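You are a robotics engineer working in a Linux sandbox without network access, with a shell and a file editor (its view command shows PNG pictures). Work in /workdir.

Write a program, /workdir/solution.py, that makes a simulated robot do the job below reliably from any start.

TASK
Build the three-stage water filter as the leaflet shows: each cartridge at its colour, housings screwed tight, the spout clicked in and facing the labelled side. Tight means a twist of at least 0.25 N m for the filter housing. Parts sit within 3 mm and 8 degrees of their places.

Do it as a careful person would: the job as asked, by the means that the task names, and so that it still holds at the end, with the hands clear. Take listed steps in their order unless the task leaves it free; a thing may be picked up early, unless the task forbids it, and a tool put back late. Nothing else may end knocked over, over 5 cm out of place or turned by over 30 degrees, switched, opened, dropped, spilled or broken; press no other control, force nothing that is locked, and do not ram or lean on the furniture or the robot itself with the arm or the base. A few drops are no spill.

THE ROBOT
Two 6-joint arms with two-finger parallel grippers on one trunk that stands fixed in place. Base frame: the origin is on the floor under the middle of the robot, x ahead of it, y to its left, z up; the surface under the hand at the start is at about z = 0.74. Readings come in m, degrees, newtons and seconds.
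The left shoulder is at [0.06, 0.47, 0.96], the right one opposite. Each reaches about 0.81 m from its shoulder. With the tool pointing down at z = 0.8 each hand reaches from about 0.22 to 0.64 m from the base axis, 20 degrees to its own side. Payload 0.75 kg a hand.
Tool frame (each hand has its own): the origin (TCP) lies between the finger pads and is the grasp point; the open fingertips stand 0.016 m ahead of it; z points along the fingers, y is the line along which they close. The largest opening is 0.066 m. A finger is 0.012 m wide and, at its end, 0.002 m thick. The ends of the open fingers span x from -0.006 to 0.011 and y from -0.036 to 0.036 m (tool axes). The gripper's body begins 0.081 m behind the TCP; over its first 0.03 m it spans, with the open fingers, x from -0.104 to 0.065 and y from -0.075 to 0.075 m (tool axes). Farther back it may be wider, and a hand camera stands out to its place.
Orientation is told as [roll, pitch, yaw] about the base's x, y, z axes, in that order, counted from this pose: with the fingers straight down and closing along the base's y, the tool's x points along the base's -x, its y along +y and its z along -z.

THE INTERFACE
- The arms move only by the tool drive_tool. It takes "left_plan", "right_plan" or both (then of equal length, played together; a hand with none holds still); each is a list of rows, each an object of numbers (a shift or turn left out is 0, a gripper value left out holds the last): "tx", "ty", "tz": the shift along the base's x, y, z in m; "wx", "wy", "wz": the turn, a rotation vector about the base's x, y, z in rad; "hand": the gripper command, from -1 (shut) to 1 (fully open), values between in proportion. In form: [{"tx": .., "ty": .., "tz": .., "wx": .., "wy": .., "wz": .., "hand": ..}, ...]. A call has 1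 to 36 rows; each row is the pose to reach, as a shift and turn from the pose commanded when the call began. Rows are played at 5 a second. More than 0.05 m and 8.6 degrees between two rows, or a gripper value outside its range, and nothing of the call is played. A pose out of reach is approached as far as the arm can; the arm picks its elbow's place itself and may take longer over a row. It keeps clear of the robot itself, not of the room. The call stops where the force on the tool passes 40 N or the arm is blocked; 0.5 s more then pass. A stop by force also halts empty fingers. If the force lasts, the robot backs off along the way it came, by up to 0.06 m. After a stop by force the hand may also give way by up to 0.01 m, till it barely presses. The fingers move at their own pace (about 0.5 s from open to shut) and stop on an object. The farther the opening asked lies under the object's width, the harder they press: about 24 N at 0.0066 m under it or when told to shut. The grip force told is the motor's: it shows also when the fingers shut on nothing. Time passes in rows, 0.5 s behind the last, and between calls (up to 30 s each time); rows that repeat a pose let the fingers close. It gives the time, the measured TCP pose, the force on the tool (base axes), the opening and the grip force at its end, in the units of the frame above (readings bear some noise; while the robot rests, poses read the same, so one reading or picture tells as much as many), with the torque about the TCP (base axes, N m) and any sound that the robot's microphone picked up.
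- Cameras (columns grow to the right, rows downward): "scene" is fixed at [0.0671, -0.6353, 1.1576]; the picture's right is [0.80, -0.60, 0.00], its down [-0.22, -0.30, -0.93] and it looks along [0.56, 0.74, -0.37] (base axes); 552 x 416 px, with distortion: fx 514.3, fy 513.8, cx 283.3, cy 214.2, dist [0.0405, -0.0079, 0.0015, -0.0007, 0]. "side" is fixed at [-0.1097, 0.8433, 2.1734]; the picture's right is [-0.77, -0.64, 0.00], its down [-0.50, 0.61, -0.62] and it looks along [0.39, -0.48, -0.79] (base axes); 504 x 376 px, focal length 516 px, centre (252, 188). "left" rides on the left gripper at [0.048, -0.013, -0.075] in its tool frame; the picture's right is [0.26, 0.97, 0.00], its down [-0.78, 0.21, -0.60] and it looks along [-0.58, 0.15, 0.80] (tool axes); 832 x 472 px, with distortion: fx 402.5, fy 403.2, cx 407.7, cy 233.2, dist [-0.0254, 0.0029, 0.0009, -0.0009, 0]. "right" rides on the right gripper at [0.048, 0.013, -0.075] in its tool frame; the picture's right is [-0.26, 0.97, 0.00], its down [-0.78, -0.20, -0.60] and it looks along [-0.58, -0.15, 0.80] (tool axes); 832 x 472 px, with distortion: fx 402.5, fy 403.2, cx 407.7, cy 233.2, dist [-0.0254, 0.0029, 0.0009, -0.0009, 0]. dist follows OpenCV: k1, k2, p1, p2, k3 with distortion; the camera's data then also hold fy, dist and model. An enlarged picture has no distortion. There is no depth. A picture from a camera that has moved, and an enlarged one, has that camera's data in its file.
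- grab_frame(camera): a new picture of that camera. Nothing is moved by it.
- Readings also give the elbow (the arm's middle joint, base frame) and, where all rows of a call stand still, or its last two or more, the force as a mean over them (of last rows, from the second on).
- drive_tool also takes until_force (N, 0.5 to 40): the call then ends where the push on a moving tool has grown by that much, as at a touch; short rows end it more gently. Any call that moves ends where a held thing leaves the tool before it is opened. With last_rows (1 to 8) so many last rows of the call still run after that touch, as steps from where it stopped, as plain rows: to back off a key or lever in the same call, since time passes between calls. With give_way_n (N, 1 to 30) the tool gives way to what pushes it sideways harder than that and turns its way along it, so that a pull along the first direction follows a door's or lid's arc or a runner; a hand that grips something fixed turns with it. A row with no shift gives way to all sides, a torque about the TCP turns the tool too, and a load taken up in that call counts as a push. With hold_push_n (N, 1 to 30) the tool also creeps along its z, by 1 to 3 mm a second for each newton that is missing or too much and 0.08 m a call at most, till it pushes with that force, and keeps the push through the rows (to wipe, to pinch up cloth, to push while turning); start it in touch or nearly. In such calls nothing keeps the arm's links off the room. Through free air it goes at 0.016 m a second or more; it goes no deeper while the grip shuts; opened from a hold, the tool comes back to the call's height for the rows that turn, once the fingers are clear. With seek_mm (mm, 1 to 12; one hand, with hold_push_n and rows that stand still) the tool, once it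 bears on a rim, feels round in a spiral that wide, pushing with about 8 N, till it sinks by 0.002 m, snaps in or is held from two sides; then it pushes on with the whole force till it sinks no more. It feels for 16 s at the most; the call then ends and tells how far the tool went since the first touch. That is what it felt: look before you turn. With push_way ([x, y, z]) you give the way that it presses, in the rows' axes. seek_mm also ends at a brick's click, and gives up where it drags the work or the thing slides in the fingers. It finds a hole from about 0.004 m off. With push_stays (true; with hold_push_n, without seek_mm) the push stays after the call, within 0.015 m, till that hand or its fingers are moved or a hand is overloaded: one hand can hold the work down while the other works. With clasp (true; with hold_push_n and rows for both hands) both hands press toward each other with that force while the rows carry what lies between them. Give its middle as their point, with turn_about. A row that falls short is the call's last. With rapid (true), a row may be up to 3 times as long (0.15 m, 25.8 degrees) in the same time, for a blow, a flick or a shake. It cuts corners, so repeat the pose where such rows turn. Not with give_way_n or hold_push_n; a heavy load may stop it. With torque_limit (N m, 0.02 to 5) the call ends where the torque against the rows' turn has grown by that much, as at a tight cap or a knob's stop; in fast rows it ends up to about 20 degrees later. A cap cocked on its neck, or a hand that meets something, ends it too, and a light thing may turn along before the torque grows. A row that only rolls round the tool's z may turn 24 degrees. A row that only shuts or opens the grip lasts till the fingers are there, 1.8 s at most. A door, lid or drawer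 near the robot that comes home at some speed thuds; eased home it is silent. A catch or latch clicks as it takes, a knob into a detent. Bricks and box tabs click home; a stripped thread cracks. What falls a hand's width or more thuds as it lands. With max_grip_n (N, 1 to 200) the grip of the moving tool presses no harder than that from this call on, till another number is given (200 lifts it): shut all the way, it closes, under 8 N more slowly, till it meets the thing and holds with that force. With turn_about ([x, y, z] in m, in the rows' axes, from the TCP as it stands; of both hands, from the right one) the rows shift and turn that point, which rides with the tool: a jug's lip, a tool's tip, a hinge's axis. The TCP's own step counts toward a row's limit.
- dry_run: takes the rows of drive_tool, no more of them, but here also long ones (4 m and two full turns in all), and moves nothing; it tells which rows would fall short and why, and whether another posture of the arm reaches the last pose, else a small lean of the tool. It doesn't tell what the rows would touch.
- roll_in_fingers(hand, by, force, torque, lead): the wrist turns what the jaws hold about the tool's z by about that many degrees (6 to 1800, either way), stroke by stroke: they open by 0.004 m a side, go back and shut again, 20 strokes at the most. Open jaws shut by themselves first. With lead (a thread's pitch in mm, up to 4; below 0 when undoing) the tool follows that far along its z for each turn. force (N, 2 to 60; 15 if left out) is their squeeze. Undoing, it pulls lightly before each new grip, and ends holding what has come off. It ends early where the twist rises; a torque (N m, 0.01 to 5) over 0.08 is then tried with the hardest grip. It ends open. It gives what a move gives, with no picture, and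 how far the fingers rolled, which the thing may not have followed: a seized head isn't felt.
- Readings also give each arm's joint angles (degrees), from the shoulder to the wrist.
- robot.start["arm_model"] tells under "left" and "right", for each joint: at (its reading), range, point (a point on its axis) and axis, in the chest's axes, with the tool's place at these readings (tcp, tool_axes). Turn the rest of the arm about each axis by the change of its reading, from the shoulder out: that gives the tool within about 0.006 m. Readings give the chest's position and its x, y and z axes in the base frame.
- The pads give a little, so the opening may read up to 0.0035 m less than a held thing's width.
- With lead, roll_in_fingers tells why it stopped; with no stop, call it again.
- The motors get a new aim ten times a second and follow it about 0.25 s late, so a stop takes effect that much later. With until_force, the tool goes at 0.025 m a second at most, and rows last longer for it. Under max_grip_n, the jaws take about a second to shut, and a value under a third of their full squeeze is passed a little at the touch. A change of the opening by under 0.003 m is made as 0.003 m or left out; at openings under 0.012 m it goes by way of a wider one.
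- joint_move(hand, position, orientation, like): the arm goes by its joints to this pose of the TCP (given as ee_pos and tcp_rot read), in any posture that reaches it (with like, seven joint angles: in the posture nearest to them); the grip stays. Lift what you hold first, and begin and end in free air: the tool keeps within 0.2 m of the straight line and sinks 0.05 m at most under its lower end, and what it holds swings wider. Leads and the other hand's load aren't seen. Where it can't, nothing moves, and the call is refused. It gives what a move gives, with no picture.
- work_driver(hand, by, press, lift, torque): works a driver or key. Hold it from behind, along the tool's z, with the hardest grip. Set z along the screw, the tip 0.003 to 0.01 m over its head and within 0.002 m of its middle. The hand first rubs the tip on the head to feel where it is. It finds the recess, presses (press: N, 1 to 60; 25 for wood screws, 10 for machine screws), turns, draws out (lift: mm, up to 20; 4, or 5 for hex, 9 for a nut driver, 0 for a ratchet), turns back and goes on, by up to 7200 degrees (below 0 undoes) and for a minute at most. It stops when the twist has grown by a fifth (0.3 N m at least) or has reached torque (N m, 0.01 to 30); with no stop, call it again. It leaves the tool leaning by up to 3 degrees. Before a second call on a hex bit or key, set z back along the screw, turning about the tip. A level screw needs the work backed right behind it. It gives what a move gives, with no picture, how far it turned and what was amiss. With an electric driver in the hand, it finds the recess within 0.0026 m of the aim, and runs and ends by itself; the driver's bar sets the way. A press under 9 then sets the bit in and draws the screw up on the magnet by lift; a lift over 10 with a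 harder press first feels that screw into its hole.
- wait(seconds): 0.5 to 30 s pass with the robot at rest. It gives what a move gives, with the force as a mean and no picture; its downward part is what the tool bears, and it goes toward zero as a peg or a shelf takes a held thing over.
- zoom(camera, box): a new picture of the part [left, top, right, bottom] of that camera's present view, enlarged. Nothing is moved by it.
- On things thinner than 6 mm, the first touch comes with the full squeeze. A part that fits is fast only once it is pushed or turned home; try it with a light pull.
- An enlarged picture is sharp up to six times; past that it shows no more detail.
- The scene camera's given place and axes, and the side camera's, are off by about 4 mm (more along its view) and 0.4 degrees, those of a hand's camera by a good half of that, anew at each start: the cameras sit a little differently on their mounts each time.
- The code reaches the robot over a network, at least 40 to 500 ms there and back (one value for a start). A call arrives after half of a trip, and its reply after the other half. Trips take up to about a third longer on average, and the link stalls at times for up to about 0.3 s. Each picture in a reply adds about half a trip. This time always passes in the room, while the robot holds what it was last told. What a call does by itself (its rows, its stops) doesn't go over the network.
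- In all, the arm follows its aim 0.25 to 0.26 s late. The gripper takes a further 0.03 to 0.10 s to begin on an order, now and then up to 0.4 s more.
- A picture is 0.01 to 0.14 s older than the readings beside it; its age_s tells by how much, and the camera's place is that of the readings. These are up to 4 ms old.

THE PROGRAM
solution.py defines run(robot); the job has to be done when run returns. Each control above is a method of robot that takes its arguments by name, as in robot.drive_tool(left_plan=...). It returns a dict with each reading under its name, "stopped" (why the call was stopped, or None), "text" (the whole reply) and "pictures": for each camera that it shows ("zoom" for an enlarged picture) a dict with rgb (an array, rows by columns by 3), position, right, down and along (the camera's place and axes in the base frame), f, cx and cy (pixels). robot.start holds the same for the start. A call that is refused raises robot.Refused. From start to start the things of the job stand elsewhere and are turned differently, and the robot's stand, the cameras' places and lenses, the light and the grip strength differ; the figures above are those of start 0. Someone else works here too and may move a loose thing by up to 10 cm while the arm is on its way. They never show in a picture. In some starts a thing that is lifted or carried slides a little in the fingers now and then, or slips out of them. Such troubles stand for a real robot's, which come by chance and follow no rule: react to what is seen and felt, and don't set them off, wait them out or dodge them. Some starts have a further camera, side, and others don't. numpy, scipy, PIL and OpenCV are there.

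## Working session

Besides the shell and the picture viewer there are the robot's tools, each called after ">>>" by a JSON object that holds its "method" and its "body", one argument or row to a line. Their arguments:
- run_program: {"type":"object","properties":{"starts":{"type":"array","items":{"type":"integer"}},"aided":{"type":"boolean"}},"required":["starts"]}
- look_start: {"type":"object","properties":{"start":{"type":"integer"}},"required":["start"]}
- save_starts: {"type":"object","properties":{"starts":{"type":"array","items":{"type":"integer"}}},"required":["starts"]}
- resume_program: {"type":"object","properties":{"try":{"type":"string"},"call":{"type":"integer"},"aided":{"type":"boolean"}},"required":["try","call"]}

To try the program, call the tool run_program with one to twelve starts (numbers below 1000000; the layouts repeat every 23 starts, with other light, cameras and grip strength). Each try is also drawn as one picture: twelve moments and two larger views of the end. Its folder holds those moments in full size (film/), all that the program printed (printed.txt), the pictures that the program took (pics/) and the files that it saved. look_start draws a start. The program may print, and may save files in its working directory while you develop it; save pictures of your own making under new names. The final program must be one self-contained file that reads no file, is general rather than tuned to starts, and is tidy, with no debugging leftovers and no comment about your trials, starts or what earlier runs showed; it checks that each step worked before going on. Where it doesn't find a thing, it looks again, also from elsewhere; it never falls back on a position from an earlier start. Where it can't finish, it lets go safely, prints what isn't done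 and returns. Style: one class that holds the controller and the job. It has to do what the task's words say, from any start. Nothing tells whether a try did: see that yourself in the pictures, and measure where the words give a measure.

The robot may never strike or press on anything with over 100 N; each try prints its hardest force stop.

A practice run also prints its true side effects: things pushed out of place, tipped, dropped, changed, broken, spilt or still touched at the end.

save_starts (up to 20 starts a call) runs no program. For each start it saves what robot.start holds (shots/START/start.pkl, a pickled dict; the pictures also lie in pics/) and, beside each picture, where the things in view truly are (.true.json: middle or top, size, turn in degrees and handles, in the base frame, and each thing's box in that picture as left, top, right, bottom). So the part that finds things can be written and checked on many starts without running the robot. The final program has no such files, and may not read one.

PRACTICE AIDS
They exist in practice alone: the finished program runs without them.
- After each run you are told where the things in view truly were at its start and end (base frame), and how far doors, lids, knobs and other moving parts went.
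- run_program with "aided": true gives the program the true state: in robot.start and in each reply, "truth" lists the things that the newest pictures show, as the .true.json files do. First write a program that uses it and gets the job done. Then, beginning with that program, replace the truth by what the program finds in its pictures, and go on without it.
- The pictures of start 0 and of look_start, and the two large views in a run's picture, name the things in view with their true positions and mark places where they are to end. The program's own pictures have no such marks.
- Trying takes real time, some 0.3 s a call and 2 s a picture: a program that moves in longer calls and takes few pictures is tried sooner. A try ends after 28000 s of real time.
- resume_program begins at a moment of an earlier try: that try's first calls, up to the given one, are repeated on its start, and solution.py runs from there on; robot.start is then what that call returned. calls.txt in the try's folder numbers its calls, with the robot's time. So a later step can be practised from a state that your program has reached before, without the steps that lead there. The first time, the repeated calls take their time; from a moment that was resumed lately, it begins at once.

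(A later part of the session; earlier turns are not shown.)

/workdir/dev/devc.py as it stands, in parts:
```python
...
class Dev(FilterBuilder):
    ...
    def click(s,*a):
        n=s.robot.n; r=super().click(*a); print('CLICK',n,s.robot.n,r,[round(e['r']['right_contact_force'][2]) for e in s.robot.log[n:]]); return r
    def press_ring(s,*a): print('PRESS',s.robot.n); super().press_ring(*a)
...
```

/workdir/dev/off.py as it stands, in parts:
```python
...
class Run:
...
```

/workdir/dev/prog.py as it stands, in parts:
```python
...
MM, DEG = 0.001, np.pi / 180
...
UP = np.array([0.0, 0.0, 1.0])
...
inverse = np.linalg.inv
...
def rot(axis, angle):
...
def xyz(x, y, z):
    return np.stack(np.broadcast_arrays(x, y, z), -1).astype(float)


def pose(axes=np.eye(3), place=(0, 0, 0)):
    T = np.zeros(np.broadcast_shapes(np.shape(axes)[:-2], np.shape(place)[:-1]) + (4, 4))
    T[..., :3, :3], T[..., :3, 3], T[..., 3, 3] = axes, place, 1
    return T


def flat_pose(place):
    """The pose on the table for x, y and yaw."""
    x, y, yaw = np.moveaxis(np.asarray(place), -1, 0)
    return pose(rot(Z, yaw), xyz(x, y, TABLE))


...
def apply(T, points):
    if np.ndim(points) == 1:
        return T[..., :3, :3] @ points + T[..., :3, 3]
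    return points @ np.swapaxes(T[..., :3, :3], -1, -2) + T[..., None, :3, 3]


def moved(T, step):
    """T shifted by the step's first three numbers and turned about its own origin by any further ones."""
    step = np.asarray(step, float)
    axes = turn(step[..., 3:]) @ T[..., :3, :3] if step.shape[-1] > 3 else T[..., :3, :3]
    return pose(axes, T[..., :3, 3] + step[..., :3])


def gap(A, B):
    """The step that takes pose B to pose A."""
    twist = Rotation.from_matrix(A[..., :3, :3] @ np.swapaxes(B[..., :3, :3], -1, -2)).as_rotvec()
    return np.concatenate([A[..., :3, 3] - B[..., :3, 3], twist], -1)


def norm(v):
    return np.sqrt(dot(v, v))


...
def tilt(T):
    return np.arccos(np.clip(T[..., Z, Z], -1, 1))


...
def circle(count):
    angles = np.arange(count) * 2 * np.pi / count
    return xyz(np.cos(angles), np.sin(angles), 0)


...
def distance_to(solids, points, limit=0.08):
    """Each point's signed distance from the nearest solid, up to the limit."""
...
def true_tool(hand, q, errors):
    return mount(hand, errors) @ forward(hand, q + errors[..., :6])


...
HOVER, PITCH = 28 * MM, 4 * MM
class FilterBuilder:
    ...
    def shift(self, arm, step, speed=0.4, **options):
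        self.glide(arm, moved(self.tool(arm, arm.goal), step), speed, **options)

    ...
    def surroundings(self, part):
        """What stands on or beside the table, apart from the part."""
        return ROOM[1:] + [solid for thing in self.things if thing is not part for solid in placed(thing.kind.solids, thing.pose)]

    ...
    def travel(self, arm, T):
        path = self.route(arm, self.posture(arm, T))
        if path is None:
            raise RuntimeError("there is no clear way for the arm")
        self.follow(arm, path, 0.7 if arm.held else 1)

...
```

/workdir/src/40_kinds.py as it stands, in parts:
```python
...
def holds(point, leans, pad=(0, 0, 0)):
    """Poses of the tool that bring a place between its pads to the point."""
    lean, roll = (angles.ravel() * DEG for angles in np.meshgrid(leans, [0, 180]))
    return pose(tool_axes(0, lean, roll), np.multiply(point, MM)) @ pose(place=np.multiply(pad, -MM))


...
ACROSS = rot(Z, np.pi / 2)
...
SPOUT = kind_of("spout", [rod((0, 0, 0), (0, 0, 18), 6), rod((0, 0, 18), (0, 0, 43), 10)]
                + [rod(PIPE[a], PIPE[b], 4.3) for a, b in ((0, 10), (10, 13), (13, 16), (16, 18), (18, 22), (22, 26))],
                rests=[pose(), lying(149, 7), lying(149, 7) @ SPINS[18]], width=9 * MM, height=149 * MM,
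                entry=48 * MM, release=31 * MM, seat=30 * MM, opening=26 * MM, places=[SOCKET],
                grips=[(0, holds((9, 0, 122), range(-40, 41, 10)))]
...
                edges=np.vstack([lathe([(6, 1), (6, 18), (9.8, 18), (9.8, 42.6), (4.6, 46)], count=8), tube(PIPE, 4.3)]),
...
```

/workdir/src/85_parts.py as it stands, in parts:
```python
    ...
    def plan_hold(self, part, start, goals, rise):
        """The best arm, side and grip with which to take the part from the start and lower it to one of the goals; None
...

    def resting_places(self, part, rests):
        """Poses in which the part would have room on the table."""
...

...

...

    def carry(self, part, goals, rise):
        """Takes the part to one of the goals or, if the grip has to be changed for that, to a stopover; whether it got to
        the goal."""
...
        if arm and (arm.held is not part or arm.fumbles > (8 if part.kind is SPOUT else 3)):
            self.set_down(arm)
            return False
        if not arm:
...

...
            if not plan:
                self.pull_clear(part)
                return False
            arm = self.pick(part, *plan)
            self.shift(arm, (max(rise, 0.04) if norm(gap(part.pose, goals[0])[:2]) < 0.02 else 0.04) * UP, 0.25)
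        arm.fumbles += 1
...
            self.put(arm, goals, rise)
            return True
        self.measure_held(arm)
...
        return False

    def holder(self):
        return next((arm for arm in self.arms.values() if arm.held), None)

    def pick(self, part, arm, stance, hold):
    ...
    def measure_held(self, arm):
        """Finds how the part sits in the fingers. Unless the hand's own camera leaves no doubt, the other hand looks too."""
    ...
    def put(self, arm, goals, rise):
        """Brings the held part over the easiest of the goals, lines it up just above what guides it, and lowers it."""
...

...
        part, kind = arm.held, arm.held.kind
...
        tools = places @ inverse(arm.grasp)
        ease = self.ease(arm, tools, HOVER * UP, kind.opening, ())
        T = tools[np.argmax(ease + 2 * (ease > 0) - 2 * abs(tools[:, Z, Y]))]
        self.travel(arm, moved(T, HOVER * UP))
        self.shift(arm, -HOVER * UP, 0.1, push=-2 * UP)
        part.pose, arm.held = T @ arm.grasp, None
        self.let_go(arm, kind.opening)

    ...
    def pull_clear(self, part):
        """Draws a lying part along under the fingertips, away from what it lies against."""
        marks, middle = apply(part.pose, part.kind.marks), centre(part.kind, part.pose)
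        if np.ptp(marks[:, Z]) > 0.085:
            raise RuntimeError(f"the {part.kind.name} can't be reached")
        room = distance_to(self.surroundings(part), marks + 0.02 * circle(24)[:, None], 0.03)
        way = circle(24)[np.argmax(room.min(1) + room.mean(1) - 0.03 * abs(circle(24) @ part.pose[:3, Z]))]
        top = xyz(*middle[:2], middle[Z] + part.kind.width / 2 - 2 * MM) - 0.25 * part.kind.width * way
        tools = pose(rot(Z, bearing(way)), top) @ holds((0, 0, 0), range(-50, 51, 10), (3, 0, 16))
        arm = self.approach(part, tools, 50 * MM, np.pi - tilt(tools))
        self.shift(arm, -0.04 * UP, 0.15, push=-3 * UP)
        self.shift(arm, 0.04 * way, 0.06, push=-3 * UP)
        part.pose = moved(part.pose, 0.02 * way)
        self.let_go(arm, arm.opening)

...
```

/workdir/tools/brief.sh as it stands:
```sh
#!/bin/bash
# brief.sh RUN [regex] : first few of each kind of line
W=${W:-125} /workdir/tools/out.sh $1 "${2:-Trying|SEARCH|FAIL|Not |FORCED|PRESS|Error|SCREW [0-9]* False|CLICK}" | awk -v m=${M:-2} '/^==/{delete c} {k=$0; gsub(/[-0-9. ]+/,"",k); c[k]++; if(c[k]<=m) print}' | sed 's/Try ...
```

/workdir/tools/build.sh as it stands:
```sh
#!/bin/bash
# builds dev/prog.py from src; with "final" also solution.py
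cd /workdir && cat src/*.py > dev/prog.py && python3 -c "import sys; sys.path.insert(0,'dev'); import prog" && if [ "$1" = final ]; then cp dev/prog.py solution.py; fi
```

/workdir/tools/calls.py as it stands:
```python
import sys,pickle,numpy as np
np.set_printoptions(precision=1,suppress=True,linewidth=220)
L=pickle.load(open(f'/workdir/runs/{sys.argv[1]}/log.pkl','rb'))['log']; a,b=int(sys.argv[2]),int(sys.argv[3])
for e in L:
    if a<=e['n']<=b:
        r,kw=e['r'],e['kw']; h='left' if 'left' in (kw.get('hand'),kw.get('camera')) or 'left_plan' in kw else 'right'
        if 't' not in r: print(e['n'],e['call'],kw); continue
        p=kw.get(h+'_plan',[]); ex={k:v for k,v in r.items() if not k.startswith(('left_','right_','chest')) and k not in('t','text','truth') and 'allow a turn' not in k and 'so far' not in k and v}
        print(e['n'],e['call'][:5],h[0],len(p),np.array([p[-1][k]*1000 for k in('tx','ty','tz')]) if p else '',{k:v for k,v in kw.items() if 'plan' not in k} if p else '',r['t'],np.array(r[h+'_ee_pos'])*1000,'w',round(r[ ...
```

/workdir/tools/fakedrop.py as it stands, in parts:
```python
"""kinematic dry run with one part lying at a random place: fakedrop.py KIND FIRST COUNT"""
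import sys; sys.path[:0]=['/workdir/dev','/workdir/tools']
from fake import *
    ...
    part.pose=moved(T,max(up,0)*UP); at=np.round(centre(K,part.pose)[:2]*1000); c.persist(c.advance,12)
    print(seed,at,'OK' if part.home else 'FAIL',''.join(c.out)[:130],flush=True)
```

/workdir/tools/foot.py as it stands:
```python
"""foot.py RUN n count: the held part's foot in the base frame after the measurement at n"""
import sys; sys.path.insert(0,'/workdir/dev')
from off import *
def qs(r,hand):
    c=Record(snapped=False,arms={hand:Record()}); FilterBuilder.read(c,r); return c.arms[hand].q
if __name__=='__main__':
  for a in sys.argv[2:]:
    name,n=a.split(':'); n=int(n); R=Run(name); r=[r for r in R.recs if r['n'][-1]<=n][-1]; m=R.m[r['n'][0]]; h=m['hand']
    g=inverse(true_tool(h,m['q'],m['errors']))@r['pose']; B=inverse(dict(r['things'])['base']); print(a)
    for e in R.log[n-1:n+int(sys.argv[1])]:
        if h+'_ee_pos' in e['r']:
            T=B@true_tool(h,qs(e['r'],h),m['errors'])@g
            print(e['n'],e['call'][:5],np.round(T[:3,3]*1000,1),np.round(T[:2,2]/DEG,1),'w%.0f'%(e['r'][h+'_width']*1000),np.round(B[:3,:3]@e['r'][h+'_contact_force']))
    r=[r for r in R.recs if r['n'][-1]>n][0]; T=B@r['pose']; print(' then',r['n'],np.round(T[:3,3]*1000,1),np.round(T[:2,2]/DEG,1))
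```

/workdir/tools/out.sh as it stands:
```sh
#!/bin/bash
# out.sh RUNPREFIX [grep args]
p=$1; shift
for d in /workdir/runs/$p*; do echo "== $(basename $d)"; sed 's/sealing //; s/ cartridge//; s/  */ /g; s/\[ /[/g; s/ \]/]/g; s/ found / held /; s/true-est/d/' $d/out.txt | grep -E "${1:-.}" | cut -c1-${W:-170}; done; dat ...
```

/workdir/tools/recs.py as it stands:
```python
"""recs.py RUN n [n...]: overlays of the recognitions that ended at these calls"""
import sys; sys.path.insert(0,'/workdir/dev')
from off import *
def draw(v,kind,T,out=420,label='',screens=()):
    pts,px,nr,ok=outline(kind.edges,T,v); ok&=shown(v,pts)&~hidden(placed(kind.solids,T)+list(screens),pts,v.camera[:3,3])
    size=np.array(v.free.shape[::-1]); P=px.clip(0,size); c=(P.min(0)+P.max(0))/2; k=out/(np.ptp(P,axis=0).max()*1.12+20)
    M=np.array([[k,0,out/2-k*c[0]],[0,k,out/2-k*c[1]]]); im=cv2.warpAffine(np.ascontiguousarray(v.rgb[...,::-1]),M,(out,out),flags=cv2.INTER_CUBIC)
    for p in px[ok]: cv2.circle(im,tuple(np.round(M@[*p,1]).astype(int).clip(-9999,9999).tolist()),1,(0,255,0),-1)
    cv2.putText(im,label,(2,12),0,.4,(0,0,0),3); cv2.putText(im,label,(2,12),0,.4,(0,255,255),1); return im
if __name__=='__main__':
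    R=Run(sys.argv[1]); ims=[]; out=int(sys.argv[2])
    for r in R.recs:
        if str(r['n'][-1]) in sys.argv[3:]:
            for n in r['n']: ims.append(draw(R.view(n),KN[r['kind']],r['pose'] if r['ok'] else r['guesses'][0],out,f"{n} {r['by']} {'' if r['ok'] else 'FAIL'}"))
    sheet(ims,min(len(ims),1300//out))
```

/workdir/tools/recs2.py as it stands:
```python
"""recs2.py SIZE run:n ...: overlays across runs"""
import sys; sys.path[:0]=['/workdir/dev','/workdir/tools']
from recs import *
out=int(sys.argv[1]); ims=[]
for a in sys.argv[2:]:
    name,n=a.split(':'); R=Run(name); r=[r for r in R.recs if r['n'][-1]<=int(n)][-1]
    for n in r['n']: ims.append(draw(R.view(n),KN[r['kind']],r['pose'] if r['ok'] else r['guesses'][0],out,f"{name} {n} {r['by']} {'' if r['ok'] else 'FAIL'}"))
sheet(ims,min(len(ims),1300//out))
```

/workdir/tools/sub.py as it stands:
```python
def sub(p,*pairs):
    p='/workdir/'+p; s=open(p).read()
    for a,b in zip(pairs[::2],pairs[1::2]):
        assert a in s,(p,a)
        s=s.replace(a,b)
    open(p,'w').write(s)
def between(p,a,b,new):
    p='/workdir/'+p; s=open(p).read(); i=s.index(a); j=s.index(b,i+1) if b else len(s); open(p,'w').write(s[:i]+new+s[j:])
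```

```bash
cd /workdir && cat > tmp/e.py <<'EOF'
import sys; sys.path.insert(0,'/workdir/tools')
from sub import *
sub('src/40_kinds.py','''                + [(cost, pose(ACROSS, np.multiply(point, MM)) @ holds((0, 0, 0), np.r_[-90:-40:10, 50:91:10], (3, 0, 11)))
                   for cost, point in ((1, (0, 0, 75)), (1, (0, 0, 100)), (1.5, (62, 0, 111)))],''',
'''                + [(cost, pose(rot(Z, side * DEG), xyz(x, 0, z) * MM) @ holds((0, 0, 0), range(50, 91, 10), (3, 0, 11)))
                   for cost, x, z in ((1, 0, 75), (1, 0, 100), (1.5, 62, 111)) for side in (-115, -90, -65, 65, 90, 115)],''')
between('src/85_parts.py','    def resting_places','    def holder','''    def resting_places(self, part, rests):
        """Poses in which the part would have room on the table."""
        places = flat_pose(self.random.uniform([0.28, -0.5, -np.pi], [0.56, 0.5, np.pi], (600, 3))) @ self.random.choice(rests, 600)
        room = distance_to(self.surroundings(part), apply(places, part.kind.marks), 0.04).min(1)
        return places[np.argsort(-room, kind="stable")[:100]]

    def stopovers(self, part, goals, rise, reachable):
        """Resting places that can be reached now, and from which the part could be taken to one of the goals."""
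        places = (T @ part.kind.turns for T in self.resting_places(part, part.kind.rests[part.kind is SPOUT:]))
        useful = (place for place in places if reachable(place) and self.plan_hold(part, place[0], goals, rise))
        return np.reshape([*islice(useful, 6)], (-1, 4, 4))

    def can_put(self, arm, goals, rise):
        return self.ease(arm, goals @ inverse(arm.grasp), rise * UP, arm.held.kind.opening, ()).max(initial=0) > 0

    def carry(self, part, goals, rise):
        """Takes the part to one of the goals or, if the grip has to be changed for that, to a stopover; whether it got to
        the goal."""
        arm = self.holder()
        if arm and (arm.held is not part or arm.fumbles > (8 if part.kind is SPOUT else 3)):
            self.set_down(arm)
            return False
        if not arm:
            def plan_for(places, height=HOVER):
                return self.plan_hold(part, part.pose, places, height)

            plan = plan_for(goals, rise) or plan_for(self.stopovers(part, goals, rise, plan_for))
            if not plan:
                self.pull_clear(part)
                return False
            arm = self.pick(part, *plan)
            self.shift(arm, (max(rise, 0.04) if norm(gap(part.pose, goals[0])[:2]) < 0.02 else 0.04) * UP, 0.25)
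        arm.fumbles += 1
        if self.can_put(arm, goals, rise):
            self.put(arm, goals, rise)
            return True
        self.measure_held(arm)
        self.set_down(arm, self.stopovers(part, goals, rise, lambda places: self.can_put(arm, places, HOVER)))
        return False

''')
between('src/85_parts.py','    def set_down','        self.travel(arm, moved(T, HOVER','''    def set_down(self, arm, places=()):
        """Puts the held part on the table, at one of the places if there are any."""
        part, kind = arm.held, arm.held.kind
        if not len(places):
            places = (self.resting_places(part, kind.rests)[:, None] @ kind.turns[::2]).reshape(-1, 4, 4)
        tools = places @ inverse(arm.grasp)
        ease = self.ease(arm, tools, HOVER * UP, kind.opening, ())
        T = tools[np.argmax(ease + 2 * (ease > 0) - 2 * abs(tools[:, Z, Y]))]
''')
EOF
python3 tmp/e.py && tools/build.sh; sed -i "s/\[:130\],flush/[:130],'%.0f'%time.process_time(),flush/" tools/fakedrop.py; export OMP_NUM_THREADS=1; python3 tools/fakedrop.py spout 1 12 > tmp/h1.txt 2>&1 & python3 tools/fakedrop.py spout 13 12 > tmp/h2.txt 2>&1; wait; cat tmp/h1.txt tmp/h2.txt | sed 's/  */ /g'
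```

```text
1 [ 414. -316.] OK S6++++++ sLR10/80s80 S6++++++ down[ 0.38 -0.57] t90 sLR40/50s84< 6
2 [522. -94.] FAIL S0 pull+ !d leave the arm's reach. S0 pull+ !d leave the arm's reach. S0 pull+ !d leave the arm's reach. S0 pull+ !d leave the ar 47
3 [ 432. -244.] OK S6------ sLR10/80s74 S4---- down[ 0.26 -0.4 ] t90 sLR46/50s116< 54
4 [ 432. -232.] OK sLR32/70o118< 58
5 [ 331. -281.] OK sLR40/50s84< 60
6 [ 553. -332.] OK S6------ sLR0/90s72 S6------ down[ 0.39 -0.39] t90 sLR40/50s120< 64
7 [ 549. -352.] OK S6------ sLR40/50s109 S3--- down[ 0.35 -0.42] t90 sLR46/50s116< 71
8 [ 457. -139.] OK S6------ sLR10/80s74 S6------ down[ 0.28 -0.43] t90 sLR38/60s114< 81
9 [ 393. -322.] OK sLR20/70o76< 85
10 [ 529. -379.] OK sLR30/60s119< 87
11 [ 403. -162.] OK S6------ sLR10/80s74 S6------ down[ 0.29 -0.38] t90 sLR46/50s116< 93
12 [ 523. -235.] OK S6------ sLR10/80s80 S6------ down[ 0.53 -0.4 ] t90 sLR46/50s116< 98
13 [ 411. -377.] OK S2-- sLR30/60s103 S0< down[ 0.36 -0.42] t0 sR0/0o122 16
14 [ 621. -338.] OK S6------ sLR25/90s108 S6------ down[ 0.27 -0.22] t90 sLR40/50s120< 22
15 [ 476. -237.] OK sLR10/80o74< 26
16 [ 560. -254.] OK S6------ sLR40/50s84 S6------ down[ 0.33 -0.46] t90 sLR38/60s114< 30
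17 [ 403. -325.] OK S3--- sLR20/70s101 S0< down[ 0.35 -0.36] t0 sR0/0s122 40
18 [ 493. -344.] OK S6------ sLR40/50s84 S6------ down[ 0.24 -0.31] t90 sLR40/50s120< 50
19 [ 439. -160.] OK S6------ sLR30/60s78 S4---- down[ 0.31 -0.36] t90 sLR46/50s116< 58
20 [ 520. -159.] OK S6------ sLR30/60s103 S6------ down[ 0.33 -0.51] t90 sLR40/50s120< 67
21 [ 520. -356.] OK S0 pull- S0 pull- S3--- sLR25/90s72 S1- down[ 0.54 -0.09] t90 sLL40/50s120< 88
22 [ 516. -126.] OK sLR40/50o80< 92
23 [ 453. -303.] OK sLR40/50o105< 94
24 [ 301. -313.] OK sLR38/60s114< 98
```

```bash
cd /workdir && cat > tmp/e.py <<'EOF'
import sys; sys.path.insert(0,'/workdir/tools')
from sub import *
sub('src/85_parts.py','''        places = flat_pose(self.random.uniform([0.28, -0.5, -np.pi], [0.56, 0.5, np.pi], (600, 3))) @ self.random.choice(rests, 600)
''','''        spots = self.random.uniform([0.28, -0.45, -np.pi], [0.56, 0.45, np.pi], (1500, 3))
        places = flat_pose(spots) @ self.random.choice(rests, len(spots))
''','[:100]]','[:250]]',
'''            plan = plan_for(goals, rise) or plan_for(self.stopovers(part, goals, rise, plan_for))
''','''            plan = plan_for(goals, rise)
            if not plan and plan_for(part.pose @ part.kind.turns):
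                plan = plan_for(self.stopovers(part, goals, rise, plan_for))
''','self.resting_places(part, kind.rests)[:, None]','self.resting_places(part, kind.rests)[:80, None]',
'- 0.03 * abs(circle(24) @ part.pose[:3, Z]))]','- 0.03 * abs(circle(24) @ part.pose[:3, Z]) - 0.002 * circle(24)[:, X])]')
EOF
python3 tmp/e.py && tools/build.sh; export OMP_NUM_THREADS=1; python3 tools/fakedrop.py cartridge 1 14 > tmp/h1.txt 2>&1 & python3 tools/fakedrop.py ring 1 14 > tmp/h2.txt 2>&1; wait; cat tmp/h1.txt tmp/h2.txt | sed 's/  */ /g' | tr '\n' ';'
```

```text
1 [586. 377.] OK wLL40/50_62 5;2 [391. 208.] OK bLL40/50^62 7;3 [455. 269.] OK bLL20/70^62 13;4 [616. 339.] OK oLL10/80^62 16;5 [629. 286.] OK wLL20/70^62 19;6 [407. 458.] OK bLL40/50_80 22;7 [398. 204.] OK wLL40/50_62 25;8 [534. 159.] OK wLL40/50_62 27;9 [490. 55.] OK wLL40/50_62 34;10 [394. 197.] OK bLL41/50_62 38;11 [370. 87.] OK oLL25/75^45 41;12 [578. 298.] OK wLL20/70^62 44;13 [450. 117.] OK oLL10/80_62 46;14 [410. 213.] OK wLL50/40^62 48;1 [476. 195.] OK rL0/0_15 4;2 [426. 168.] OK rL0/0_15 6;3 [520. 224.] OK rL0/0_15 9;4 [446. 30.] OK rL10/10^14 12;5 [626. 220.] OK rL10/0_15 15;6 [443. 25.] OK rL0/0_15 20;7 [396. 179.] OK rL0/0_15 23;8 [532. 125.] OK rL0/0_15 26;9 [433. 157.] OK rL0/0_15 29;10 [408. 57.] OK rL0/0_15 31;11 [438. 207.] OK rL0/0_15 39;12 [572. 226.] OK rL0/0_15 41;13 [325. 277.] OK rL10/10^14 46;14 [413. 180.] OK rL0/0_15 48;
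```

>>> {"method": "run_program", "body": {
  "starts": [13,16,19,9,12,3],
  "aided": true
}}

```text
start 13: the program ran to its end; ended at 1493 s after 630 calls; force stops 0; side effects: none; picture: runs/030_start13/film.png
truly, at the start (base frame, m): filter base middle [0.574, 0.038, 0.77], turned -113.0 degrees; sealing ring middle [0.464, 0.315, 0.753], turned -85.0 degrees; white filter cartridge middle [0.631, 0.425, 0.79], turned -85.0 degrees; sealing ring middle [0.552, 0.323, 0.753], turned -85.0 degrees; black filter cartridge middle [0.456, 0.41, 0.79], turned -85.0 degrees; sealing ring middle [0.64, 0.331, 0.753], turned -85.0 degrees; orange filter cartridge middle [0.544, 0.418, 0.79], turned -85.0 degrees; filter housing middle [0.472, -0.222, 0.801], turned -97.0 degrees; filter housing middle [0.559, -0.232, 0.801], turned -97.0 degrees; filter housing middle [0.646, -0.242, 0.801], turned -97.0 degrees; filter spout middle [0.546, -0.331, 0.818], turned -97.0 degrees; cartridge tray middle [0.548, 0.368, 0.747], turned -85.0 degrees
truly, at the end (base frame, m): filter base middle [0.297, 0.009, 0.77], turned -91.0 degrees; sealing ring middle [0.296, -0.051, 0.771], turned -66.0 degrees; white filter cartridge middle [0.299, 0.117, 0.831], turned -144.0 degrees; sealing ring middle [0.297, 0.034, 0.771], turned -132.0 degrees; black filter cartridge middle [0.297, 0.033, 0.831], turned -142.0 degrees; sealing ring middle [0.299, 0.117, 0.771], turned -121.0 degrees; orange filter cartridge middle [0.296, -0.05, 0.831], turned -162.0 degrees; filter housing middle [0.299, 0.117, 0.831], turned -23.0 degrees; filter housing middle [0.297, 0.033, 0.831], turned 6.0 degrees; filter housing middle [0.296, -0.051, 0.831],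 turned -56.0 degrees; filter spout middle [0.266, -0.115, 0.846], turned -92.0 degrees; cartridge tray middle [0.547, 0.368, 0.747], turned -85.0 degrees; housing tray middle [0.554, -0.277, 0.751], turned -97.0 degrees

start 16: the program ran to its end; ended at 1716 s after 657 calls; force stops 0; side effects: none; picture: runs/030_start16/film.png
truly, at the start (base frame, m): filter base middle [0.535, 0.096, 0.77], turned 28.0 degrees; sealing ring middle [0.469, 0.343, 0.753], turned -99.0 degrees; white filter cartridge middle [0.657, 0.411, 0.79], turned -99.0 degrees; sealing ring middle [0.556, 0.33, 0.753], turned -99.0 degrees; black filter cartridge middle [0.483, 0.437, 0.79], turned -99.0 degrees; sealing ring middle [0.643, 0.317, 0.753], turned -99.0 degrees; orange filter cartridge middle [0.57, 0.424, 0.79], turned -99.0 degrees; filter housing middle [0.394, -0.198, 0.768], turned -105.0 degrees; filter housing middle [0.578, -0.219, 0.801], turned -87.0 degrees; filter housing middle [0.666, -0.215, 0.801], turned -87.0 degrees; filter spout middle [0.581, -0.319, 0.818], turned -87.0 degrees; cartridge tray middle [0.563, 0.375, 0.747], turned -99.0 degrees
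truly, at the end (base frame, m): filter base middle [0.316, 0.031, 0.77], turned -79.0 degrees; sealing ring middle [0.327, -0.028, 0.771], turned 162.0 degrees; white filter cartridge middle [0.294, 0.138, 0.831], turned 157.0 degrees; sealing ring middle [0.311, 0.056, 0.771], turned -143.0 degrees; black filter cartridge middle [0.31, 0.055, 0.831], turned -148.0 degrees; sealing ring middle [0.294, 0.137, 0.771], turned -126.0 degrees; orange filter cartridge middle [0.327, -0.027, 0.831], turned -155.0 degrees; filter housing middle [0.327, -0.027, 0.831], turned -28.0 degrees; filter housing middle [0.295, 0.137, 0.831], turned -19.0 degrees; filter housing middle [0.311, 0.055, 0.831], turned -34.0 degrees; filter spout middle [0.312, -0.097, 0.846], turned -78.0 degrees; cartridge tray middle [0.563, 0.375, 0.747], turned -98.0 degrees

start 19: the program ran to its end; ended at 1694 s after 628 calls; force stops 1, the hardest at 40 N; side effects: none; picture: runs/030_start19/film.png
truly, at the start (base frame, m): filter base middle [0.53, 0.034, 0.77], turned -5.0 degrees; sealing ring middle [0.527, 0.262, 0.753], turned -83.0 degrees; white filter cartridge middle [0.69, 0.377, 0.79], turned -83.0 degrees; sealing ring middle [0.614, 0.272, 0.753], turned -83.0 degrees; black filter cartridge middle [0.516, 0.356, 0.79], turned -83.0 degrees; sealing ring middle [0.702, 0.283, 0.753], turned -83.0 degrees; orange filter cartridge middle [0.603, 0.366, 0.79], turned -83.0 degrees; filter housing middle [0.496, -0.321, 0.772], turned -109.0 degrees; filter housing middle [0.611, -0.289, 0.801], turned -104.0 degrees; filter housing middle [0.696, -0.31, 0.801], turned -104.0 degrees; filter spout middle [0.586, -0.386, 0.818], turned -104.0 degrees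; cartridge tray middle [0.609, 0.317, 0.747], turned -83.0 degrees
truly, at the end (base frame, m): filter base middle [0.337, 0.0, 0.77], turned -50.0 degrees; sealing ring middle [0.375, -0.046, 0.771], turned 47.0 degrees; white filter cartridge middle [0.268, 0.084, 0.831], turned -178.0 degrees; sealing ring middle [0.321, 0.019, 0.771], turned -123.0 degrees; black filter cartridge middle [0.322, 0.02, 0.831], turned -123.0 degrees; sealing ring middle [0.268, 0.084, 0.771], turned -68.0 degrees; orange filter cartridge middle [0.375, -0.045, 0.831], turned -145.0 degrees; filter housing middle [0.375, -0.046, 0.831], turned -108.0 degrees; filter housing middle [0.268, 0.084, 0.831], turned 4.0 degrees; filter housing middle [0.322, 0.019, 0.831], turned -12.0 degrees; filter spout middle [0.395, -0.114, 0.846], turned -50.0 degrees; housing tray middle [0.6, -0.333, 0.751], turned -104.0 degrees; cartridge tray middle [0.608, 0.317, 0.747], turned -83.0 degrees

start 9: the program ran to its end; ended at 1785 s after 700 calls; force stops 1, the hardest at 40 N; side effects: none; picture: runs/030_start9/film.png
truly, at the start (base frame, m): filter base middle [0.53, -0.05, 0.77], turned 63.0 degrees; sealing ring middle [0.464, 0.248, 0.753], turned -96.0 degrees; white filter cartridge middle [0.649, 0.322, 0.79], turned -96.0 degrees; sealing ring middle [0.551, 0.238, 0.753], turned -96.0 degrees; black filter cartridge middle [0.474, 0.342, 0.79], turned -96.0 degrees; sealing ring middle [0.639, 0.228, 0.753], turned -96.0 degrees; orange filter cartridge middle [0.562, 0.332, 0.79], turned -96.0 degrees; filter housing middle [0.451, -0.342, 0.772], turned 90.0 degrees; filter housing middle [0.553, -0.296, 0.801], turned -95.0 degrees; filter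 housing middle [0.641, -0.303, 0.801], turned -95.0 degrees; filter spout middle [0.543, -0.395, 0.818], turned -95.0 degrees
truly, at the end (base frame, m): filter base middle [0.353, -0.038, 0.77], turned -53.0 degrees; sealing ring middle [0.389, -0.086, 0.771], turned 89.0 degrees; white filter cartridge middle [0.288, 0.048, 0.831], turned -110.0 degrees; sealing ring middle [0.338, -0.02, 0.771], turned -144.0 degrees; black filter cartridge middle [0.338, -0.018, 0.831], turned -65.0 degrees; sealing ring middle [0.289, 0.048, 0.771], turned -140.0 degrees; orange filter cartridge middle [0.389, -0.086, 0.831], turned -79.0 degrees; filter housing middle [0.389, -0.087, 0.831], turned 148.0 degrees; filter housing middle [0.288, 0.048, 0.831], turned 21.0 degrees; filter housing middle [0.339, -0.019, 0.831], turned -2.0 degrees; filter spout middle [0.404, -0.156, 0.846], turned -54.0 degrees; housing tray middle [0.549, -0.341, 0.751], turned -95.0 degrees; cartridge tray middle [0.555, 0.283, 0.747], turned -96.0 degrees
truly, parts that move: brown shipping carton back wall turns from 90 (shut) to 0 (open) degrees: 178 at the start, 178 to 178 on the way, 178 at the end; brown shipping carton back bottom flap turns from 90 (shut) to 0 (open) degrees: 0 at the start, 0 to 0 on the way, 0 at the end; brown shipping carton left bottom flap turns from 90 (shut) to 0 (open) degrees: 0 at the start, 0 to 0 on the way, 0 at the end; brown shipping carton front bottom flap turns from 90 (shut) to 0 (open) degrees: 0 at the start, 0 to 0 on the way, 0 at the end

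start 12: the program ran to its end; ended at 1670 s after 658 calls; force stops 2, the hardest at 40 N; side effects: none; picture: runs/030_start12/film.png
truly, at the start (base frame, m): filter base middle [0.561, 0.073, 0.77], turned 152.0 degrees; sealing ring middle [0.461, 0.313, 0.753], turned -94.0 degrees; white filter cartridge middle [0.644, 0.394, 0.79], turned -94.0 degrees; sealing ring middle [0.549, 0.306, 0.753], turned -94.0 degrees; black filter cartridge middle [0.468, 0.407, 0.79], turned -94.0 degrees; sealing ring middle [0.636, 0.299, 0.753], turned -94.0 degrees; orange filter cartridge middle [0.556, 0.401, 0.79], turned -94.0 degrees; filter housing middle [0.481, -0.22, 0.772], turned -115.0 degrees; filter housing middle [0.573, -0.206, 0.801], turned -97.0 degrees; filter housing middle [0.66, -0.217, 0.801], turned -97.0 degrees; filter spout middle [0.559, -0.305, 0.818], turned -97.0 degrees; cartridge tray middle [0.552, 0.351, 0.747], turned -94.0 degrees; housing tray middle [0.567, -0.251, 0.751], turned -97.0 degrees
truly, at the end (base frame, m): filter base middle [0.323, 0.005, 0.77], turned -109.0 degrees; sealing ring middle [0.302, -0.051, 0.771], turned -82.0 degrees; white filter cartridge middle [0.359, 0.107, 0.831], turned -171.0 degrees; sealing ring middle [0.331, 0.027, 0.771], turned -137.0 degrees; black filter cartridge middle [0.331, 0.028, 0.831], turned -171.0 degrees; sealing ring middle [0.358, 0.107, 0.771], turned -125.0 degrees; orange filter cartridge middle [0.304, -0.051, 0.831], turned -173.0 degrees; filter housing middle [0.303, -0.051, 0.831], turned -56.0 degrees; filter housing middle [0.359, 0.107, 0.831], turned -54.0 degrees; filter housing middle [0.331, 0.028, 0.831], turned -52.0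 degrees; filter spout middle [0.254, -0.105, 0.846], turned -107.0 degrees; cartridge tray middle [0.551, 0.351, 0.747], turned -94.0 degrees

start 3: the program ran to its end; ended at 2486 s after 876 calls; force stops 0; side effects: none; picture: runs/030_start3/film.png
truly, at the start (base frame, m): filter base middle [0.52, -0.016, 0.77], turned 179.0 degrees; sealing ring middle [0.458, 0.225, 0.753], turned -98.0 degrees; white filter cartridge middle [0.646, 0.293, 0.79], turned -98.0 degrees; sealing ring middle [0.545, 0.212, 0.753], turned -98.0 degrees; black filter cartridge middle [0.472, 0.319, 0.79], turned -98.0 degrees; sealing ring middle [0.632, 0.199, 0.753], turned -98.0 degrees; orange filter cartridge middle [0.559, 0.306, 0.79], turned -98.0 degrees; filter housing middle [0.402, -0.327, 0.768], turned 83.0 degrees; filter housing middle [0.582, -0.312, 0.801], turned -94.0 degrees; filter housing middle [0.67, -0.319, 0.801], turned -94.0 degrees; filter spout middle [0.574, -0.412, 0.818], turned -94.0 degrees; cartridge tray middle [0.552, 0.256, 0.747], turned -98.0 degrees; housing tray middle [0.579, -0.357, 0.751], turned -94.0 degrees
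truly, at the end (base frame, m): filter base middle [0.319, 0.018, 0.77], turned -126.0 degrees; sealing ring middle [0.283, -0.03, 0.771], turned -122.0 degrees; white filter cartridge middle [0.382, 0.107, 0.831], turned -164.0 degrees; sealing ring middle [0.332, 0.038, 0.771], turned -129.0 degrees; black filter cartridge middle [0.332, 0.038, 0.831], turned -104.0 degrees; sealing ring middle [0.381, 0.106, 0.771], turned -118.0 degrees; orange filter cartridge middle [0.284, -0.03, 0.831], turned -151.0 degrees; filter housing middle [0.284, -0.03, 0.831], turned -57.0 degrees; filter housing middle [0.382, 0.106, 0.831], turned -30.0 degrees; filter housing middle [0.333, 0.038, 0.831], turned -49.0 degrees; filter spout middle [0.223, -0.065, 0.846], turned -128.0 degrees; housing tray middle [0.435, -0.162, 0.767], turned -95.0 degrees; cartridge tray middle [0.551, 0.257, 0.747], turned -98.0 degrees
```

```bash
cd /workdir && M=2 W=140 tools/brief.sh 030 'Trying|SEARCH|FAIL|Not |STOP|PRESS|Error|SCREW [0-9]* False|LOWER|BACK'
```

```text
== 030_start12
STOP l 73 [51.7 21.1 44.3] q6 88 w 46.0 33.2 F [5.1, -9.4, -0.2] tz 0.22 stopped: stopped in row 14 (left hand): the force on the tool passe
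STOP l 84 [54.4 40.3 44.9] q6 122 w 46.0 33.4 F [4.3, -8.4, 2.1] tz 0.19 stopped: stopped in row 21 (left hand): the force on the tool passe
== 030_start13
 LOWER 336 housing 3 True
 LOWER 520 housing 3 True
 LOWER 592 spout 3 True
== 030_start16
 rec 511 pick housing FAIL v1 e-0.04 c0.19 est [240.2 32. 27.5] t90.1 d [59.8 -45.5 0.5] t90.0
! the housing is no longer where it was.
== 030_start19
STOP l 69 [67.5 -25.2 47.3] q6 -72 w 46.0 26.6 F [3.2, -4.0, -0.4] tz -0.24 stopped: stopped in row 17 (left hand): the force on the tool pa
 rec 208 held ring FAIL v1 e0.01 c0.16 est [-107.3 0.5 75.1] t0.3 d [-3.3 -1.6 -11.1] t25.0
 rec 214 held ring FAIL v3 e0.09 c0.36 est [-109.8 0.2 71.4] t0.3 d [-1.6 -0.7 -10.4] t24.0
! the ring isn't seen in the fingers.
! the ring isn't seen in the fingers.
== 030_start3
 rec 578 held spout FAIL v3 e0.11 c0.36 est [126.4 -27.8 148.9] t0.4 yaw 0.3 d [13.7 17.1 -0.9] t19.0
! the spout isn't seen in the fingers.
 rec 585 spot base FAIL v2 e0.57 c0.50 est [-0. 0. 30.5] t0.0 d [0. -0. -0.5] t0.0
SEARCH 585 base
 rec 599 spot base FAIL v5 e0.52 c0.55 est [-0. 0. 30.5] t0.0 d [0. -0. -0.5] t0.0
! the base isn't to be seen.
SEARCH 647 base
! the base isn't to be seen.
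== 030_start9
STOP l 83 [61.6 -37.9 47.] q6 -74 w 46.5 26.5 F [3.3, -2.9, -1.4] tz -0.08 stopped: stopped in row 17 (left hand): the force on the tool pas
PRESS 220
PRESS 233
! the housing doesn't sit right.
 LOWER 663 spout 3 True
23:41
```

View /workdir/runs/030_start3/film.png

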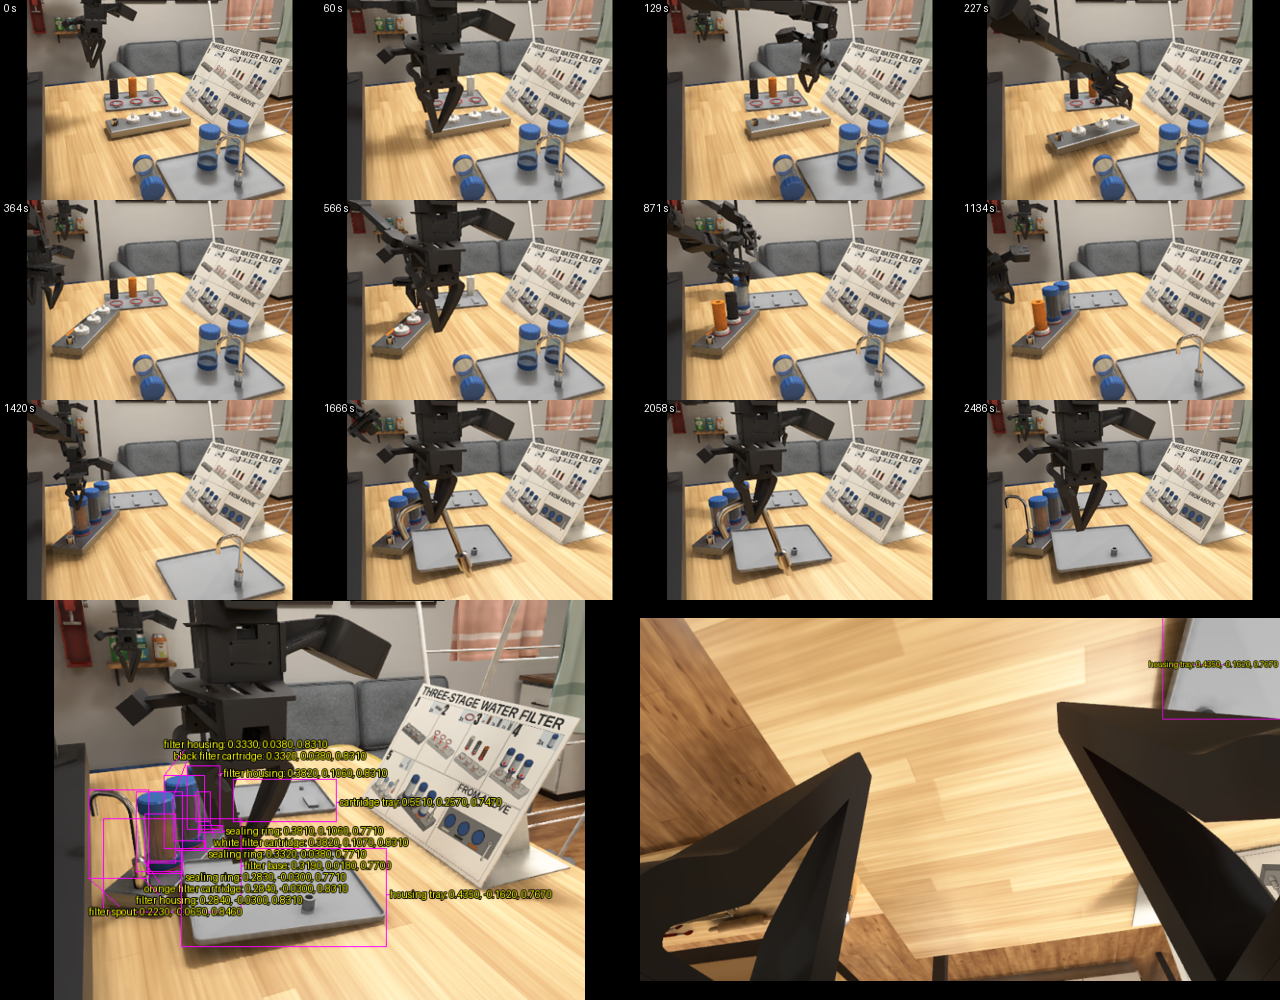

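```bash
cd /workdir; W=150 tools/out.sh 030_start3 | grep -B1 'HOLD.*spout'; cat > tmp/t.py <<'EOF'
import sys; sys.path.insert(0,'/workdir/tools')
from foot import *
import re
for name in sys.argv[1:]:
    R=Run(name); r=[r for r in R.recs if r['by']=='pick' and r['kind']=='spout'][0]; m=R.m[r['n'][0]]; h='right'; P=r['pose']; out=[]
    L=[e for e in R.log[r['n'][0]:] if 't' in e['r']]; k=[e['r']['right_width']<.012 for e in L].index(True)
    for e in L[k-1:k+3]:
        T=inverse(P)@true_tool(h,qs(e['r'],h),m['errors']); out.append('%d %s%s w%.1f F%s'%(e['n'],np.round(T[:3,3]*1000).astype(int),np.round(T[:2,2]/DEG).astype(int),e['r']['right_width']*1000,np.round(e['r']['right_contact_force']).astype(int)))
    print(name,'t%.1f'%(tilt(P)/DEG),*out[:3],sep=' | ')
EOF
python3 tmp/t.py 030_start3 030_start9 030_start12 030_start13 030_start16 030_start19 029_start10 029_start18 | sed 's/  */ /g'; python3 tools/calls.py 030_start3 569 573 | sed 's/  */ /g' | cut -c1-190
```

```text
 rec 560 inspect spout OK v2 e0.66 c0.49 est [198.8 458.6 76.1] t2.2 yaw 32.7 d [-0.8 0.4 1.9] t2.0
HOLD 560 spout right lean 2/0 camz 0.0 z122 q [7. 40. 66. -2. 71. 8.] slant 0
030_start3 | t2.0 | 569 [ 9 0 123][0 0] w25.9 F[2 0 4] | 570 [ 10 1 122][0 0] w5.0 F[-8 0 4] | 571 [ 11 0 153][1 0] w4.9 F[ 2 0 -10]
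030_start9 | t1.9 | 650 [ 9 -1 123][0 0] w26.0 F[2 0 3] | 651 [ 9 0 123][0 0] w5.3 F[2 0 6] | 652 [ 9 0 160][0 0] w5.1 F[ 0 0 -6]
030_start12 | t2.2 | 614 [ 9 0 121][0 0] w26.0 F[2 1 3] | 615 [ 9 -1 121][0 0] w5.2 F[1 1 4] | 616 [ 8 0 160][0 0] w4.8 F[ 1 0 -5]
030_start13 | t2.3 | 577 [ 9 1 122][0 0] w26.0 F[2 1 3] | 578 [ 9 1 122][0 0] w5.0 F[7 2 6] | 579 [ 7 1 160][0 0] w5.0 F[ 1 0 -6]
030_start16 | t2.0 | 611 [ 10 0 121][-10 0] w25.8 F[-8 -2 -1] | 612 [ 10 0 121][-10 0] w5.4 F[-6 -1 0] | 613 [ 7 1 161][-10 0] w4.4 F[-1 0 -6]
030_start19 | t1.9 | 580 [ 8 0 123][-10 0] w26.0 F[2 0 3] | 581 [ 9 2 121][-10 0] w3.9 F[-6 -1 3] | 582 [ 8 2 159][-10 0] w3.9 F[ 0 0 -5]
029_start10 | t2.0 | 537 [ 8 0 121][0 0] w26.0 F[12 2 -2] | 538 [ 8 0 121][0 0] w5.5 F[12 1 0] | 539 [ 6 0 163][0 0] w4.9 F[ 0 0 -6]
029_start18 | t2.1 | 575 [ 9 0 121][0 0] w25.9 F[ 1 -1 2] | 576 [ 10 0 121][0 0] w5.1 F[-4 -2 3] | 577 [ 8 0 161][0 0] w4.6 F[ 0 0 -5]
569 drive r 9 [ -0.2 -2. -69.1] {} 1500.1 [ 592.5 -413. 865.9] w 25.9 0.1 F [2.3, 0.4, 3.8] [0.03, 0.13, 0.04] [ 7.1 40.3 66.2 -2.8 71.1 8.9] 
570 drive r 2 [0. 0. 0.] {} 1501.4 [ 591.3 -413.3 865. ] w 5.0 30.5 F [-8.4, -0.4, 3.5] [0.09, -0.06, 0.03] [ 7.1 40.4 66.2 -2.9 71.4 8.9] 
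571 drive r 9 [ 3.4 0.7 59.6] {} 1504.0 [ 589.7 -413.4 896.3] w 4.9 30.7 F [2.4, 0.0, -9.9] [-0.05, -0.09, 0.01] [ 7.1 39.2 62.2 -2.8 77.8 8.9] 
572 drive r 23 [-358.1 335.6 9.2] {} 1509.4 [239.9 -77.1 937.2] w 4.5 30.5 F [1.4, 1.2, 3.8] [-0.08, 0.07, 0.06] [ 66.7 17.6 90.2 -2.9 72.6 100.6] 
573 zoom {'camera': 'right', 'box': [46, 0, 609, 319]}
```

```bash
cd /workdir && python3 tmp/t.py 029_start11 029_start13 029_start15 028_start1 028_start5 027_start2 027_start6 027_start1 027_start5 025_start17 025_start4 2>/dev/null | sed 's/  */ /g' | cut -d'|' -f1,4,5; W=150 tools/out.sh 030_start19 | grep -A12 'rec 214' | cut -c1-120; W=150 tools/out.sh 030_start3 | grep -A40 'rec 578' | grep -E 'spout|OK' | cut -c1-130 | head;  W=150 tools/out.sh 030_start9 | grep -B4 -A3 -E "PRESS 220|doesn't sit" | cut -c1-120; python3 tools/recs2.py 300 030_start19:214
```

```text
029_start11 | 638 [ 9 -1 125][0 0] w5.4 F[4 3 0] | 639 [ 7 0 163][0 0] w5.2 F[ 4 2 -5]
029_start13 | 575 [ 10 0 121][0 0] w5.0 F[-7 -2 1] | 576 [ 8 1 161][0 0] w5.0 F[ 1 1 -6]
029_start15 | 591 [ 10 0 122][0 0] w5.3 F[-2 0 4] | 592 [ 8 0 161][0 0] w4.0 F[ 0 -1 -5]
028_start1 | 601 [ 9 0 123][0 0] w5.4 F[11 2 -1] | 602 [ 8 0 165][0 0] w5.1 F[ 0 0 -6]
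028_start5 | 601 [ 8 1 123][0 0] w6.6 F[4 1 1] | 602 [ 6 2 161][0 0] w6.4 F[ 2 1 -6]
027_start2 | 613 [ 9 0 121][0 0] w8.5 F[3 1 0] | 614 [ 7 0 162][0 0] w8.5 F[ 0 0 -5]
027_start6 | 522 [ 9 0 122][-10 0] w8.4 F[-2 0 4] | 523 [ 9 1 161][-10 0] w8.4 F[ 2 0 -5]
027_start1 | 497 [ 10 1 123][0 0] w8.3 F[-7 -2 2] | 498 [ 8 2 162][0 0] w8.3 F[ 0 0 -6]
027_start5 | 847 [ 9 0 122][-29 0] w8.4 F[-8 0 1] | 848 [ 9 1 159][-28 0] w8.4 F[ 1 2 -6]
025_start17 | 198 [ 13 0 135][0 0] w6.2 F[6 1 6] | 199 [ 13 1 175][0 0] w6.2 F[ 0 0 -6]
025_start4 | 214 [ 14 -1 136][0 0] w6.2 F[1 1 5] | 215 [ 13 0 174][0 0] w6.2 F[ 0 0 -5]
 rec 214 held ring FAIL v3 e0.09 c0.36 est [-109.8 0.2 71.4] t0.3 d [-1.6 -0.7 -10.4] t24.0
Trying again, since the ring isn't seen in the fingers.
 rec 221 inspect base OK v2 e0.63 c0.80 est [0. 0. 30.5] t0.6 d [0. 0. -0.5] t0.0
 rec 224 held ring FAIL v1 e0.05 c0.23 est [-107.4 1.3 76.6] t0.2 d [0.2 -1.4 -8.6] t21.0
 rec 229 held ring FAIL v3 e0.07 c0.20 est [-105.2 -0.5 77.2] t0.4 d [-0.5 -0.9 -8.2] t19.0
Trying again, since the ring isn't seen in the fingers.
 rec 236 inspect base OK v2 e0.63 c0.80 est [-0. 0. 30.5] t0.7 d [0. -0. -0.5] t0.0
 rec 239 held ring OK v1 e0.68 c0.62 est [-109.3 0.8 77.2] t0.8 d [1.2 1.1 -0.2] t1.0
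 rec 243 held ring OK v1 e0.62 c0.62 est [-107.9 0. 49.9] t0.8 d [1.4 0.6 -1.9] t1.0
 rec 252 inspect ring OK v2 e0.82 c0.54 est [-108.9 -0.4 31.9] t1.0 d [0.9 0.9 -0.9] t0.0
HOME 252 ring
 rec 256 inspect orange OK v2 e0.82 c0.82 est [-112.8 438.6 50.4] t0.3 d [3.4 0.4 -0.4] t0.0
HOLD 256 orange left lean 20/20 camz -0.3 z62 q [-15. 39. 83. 16. 39. -36.] slant 0
 rec 578 held spout FAIL v3 e0.11 c0.36 est [126.4 -27.8 148.9] t0.4 yaw 0.3 d [13.7 17.1 -0.9] t19.0
Trying again, since the spout isn't seen in the fingers.
 rec 830 inspect base OK v2 e0.68 c0.59 est [0. -0. 30.5] t0.9 d [-0. 0. -0.5] t0.0
 rec 838 held spout OK v3 e0.68 c0.58 est [129. -9.2 148.4] t16.7 yaw 3.1 d [0.2 -1.9 0.6] t17.0
 rec 847 held spout OK v3 e0.68 c0.48 est [124.9 -27.7 109.8] t1.1 yaw 0.7 d [0.9 -0.9 1.2] t0.0
 rec 858 inspect spout OK v2 e0.79 c0.53 est [122.6 -29.7 104.7] t2.9 yaw -1.6 d [0.5 -2. 1.3] t3.0
 rec 873 inspect spout OK v2 e0.74 c0.56 est [122.5 -27.8 104.7] t0.3 yaw -3.1 d [1. -1.1 1.3] t0.0
 rec 200 held ring OK v1 e0.69 c0.65 est [-23.3 -2. 76.7] t0.7 d [0.7 0.3 -0.7] t1.0
 settle 201 l [0.9 -0.6 1.3] -> [-0.5 -0.8 -1.2] 5
 rec 209 held ring OK v1 e0.63 c0.65 est [-23.4 -0.5 49.4] t0.6 d [0.6 0.1 -1.4] t1.0
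 rec 220 spot ring OK v2 e0.79 c0.82 est [-24.7 -0. 39.4] t17.6 d [-0.3 0.1 -0.4] t15.0
PRESS 220
 settle 222 r [-0.7 1.1 -0.6] -> [-1. -0.4 -0.1] 4
 rec 233 spot ring OK v2 e0.83 c0.73 est [-22.9 0.2 38.1] t11.1 d [-1.5 0.6 -0.1] t12.0
PRESS 233
--
HOLD 525 housing right lean 60/30 camz 0.5 z104 q [-13. 44. 107. 64. 69. -147.] slant 0
 rec 540 held housing OK v3 e0.64 c0.76 est [57.3 -0.4 219.] t1.6 d [-0.1 -0.2 -1.] t1.0
 rec 550 held housing OK v3 e0.71 c0.63 est [60.9 -0.3 110.3] t0.2 d [-0.1 -0.4 -1.3] t1.0
 rec 560 inspect housing OK v2 e0.73 c0.69 est [56.4 3.6 102.5] t0.5 d [-1.2 -0.1 -0.5] t0.0
Trying again, since the housing doesn't sit right.
 rec 566 spot base OK v2 e0.61 c0.61 est [0. 0. 30.5] t0.3 d [0. -0. -0.5] t0.0
 rec 570 inspect housing OK v2 e0.75 c0.60 est [56.3 3.7 101.8] t0.9 d [-1.1 -0.2 0.2] t0.0
HOLD 570 housing right lean 1/0 camz 0.0 z72 q [50. 37. 73. 0. 69. 136.] slant 0
```

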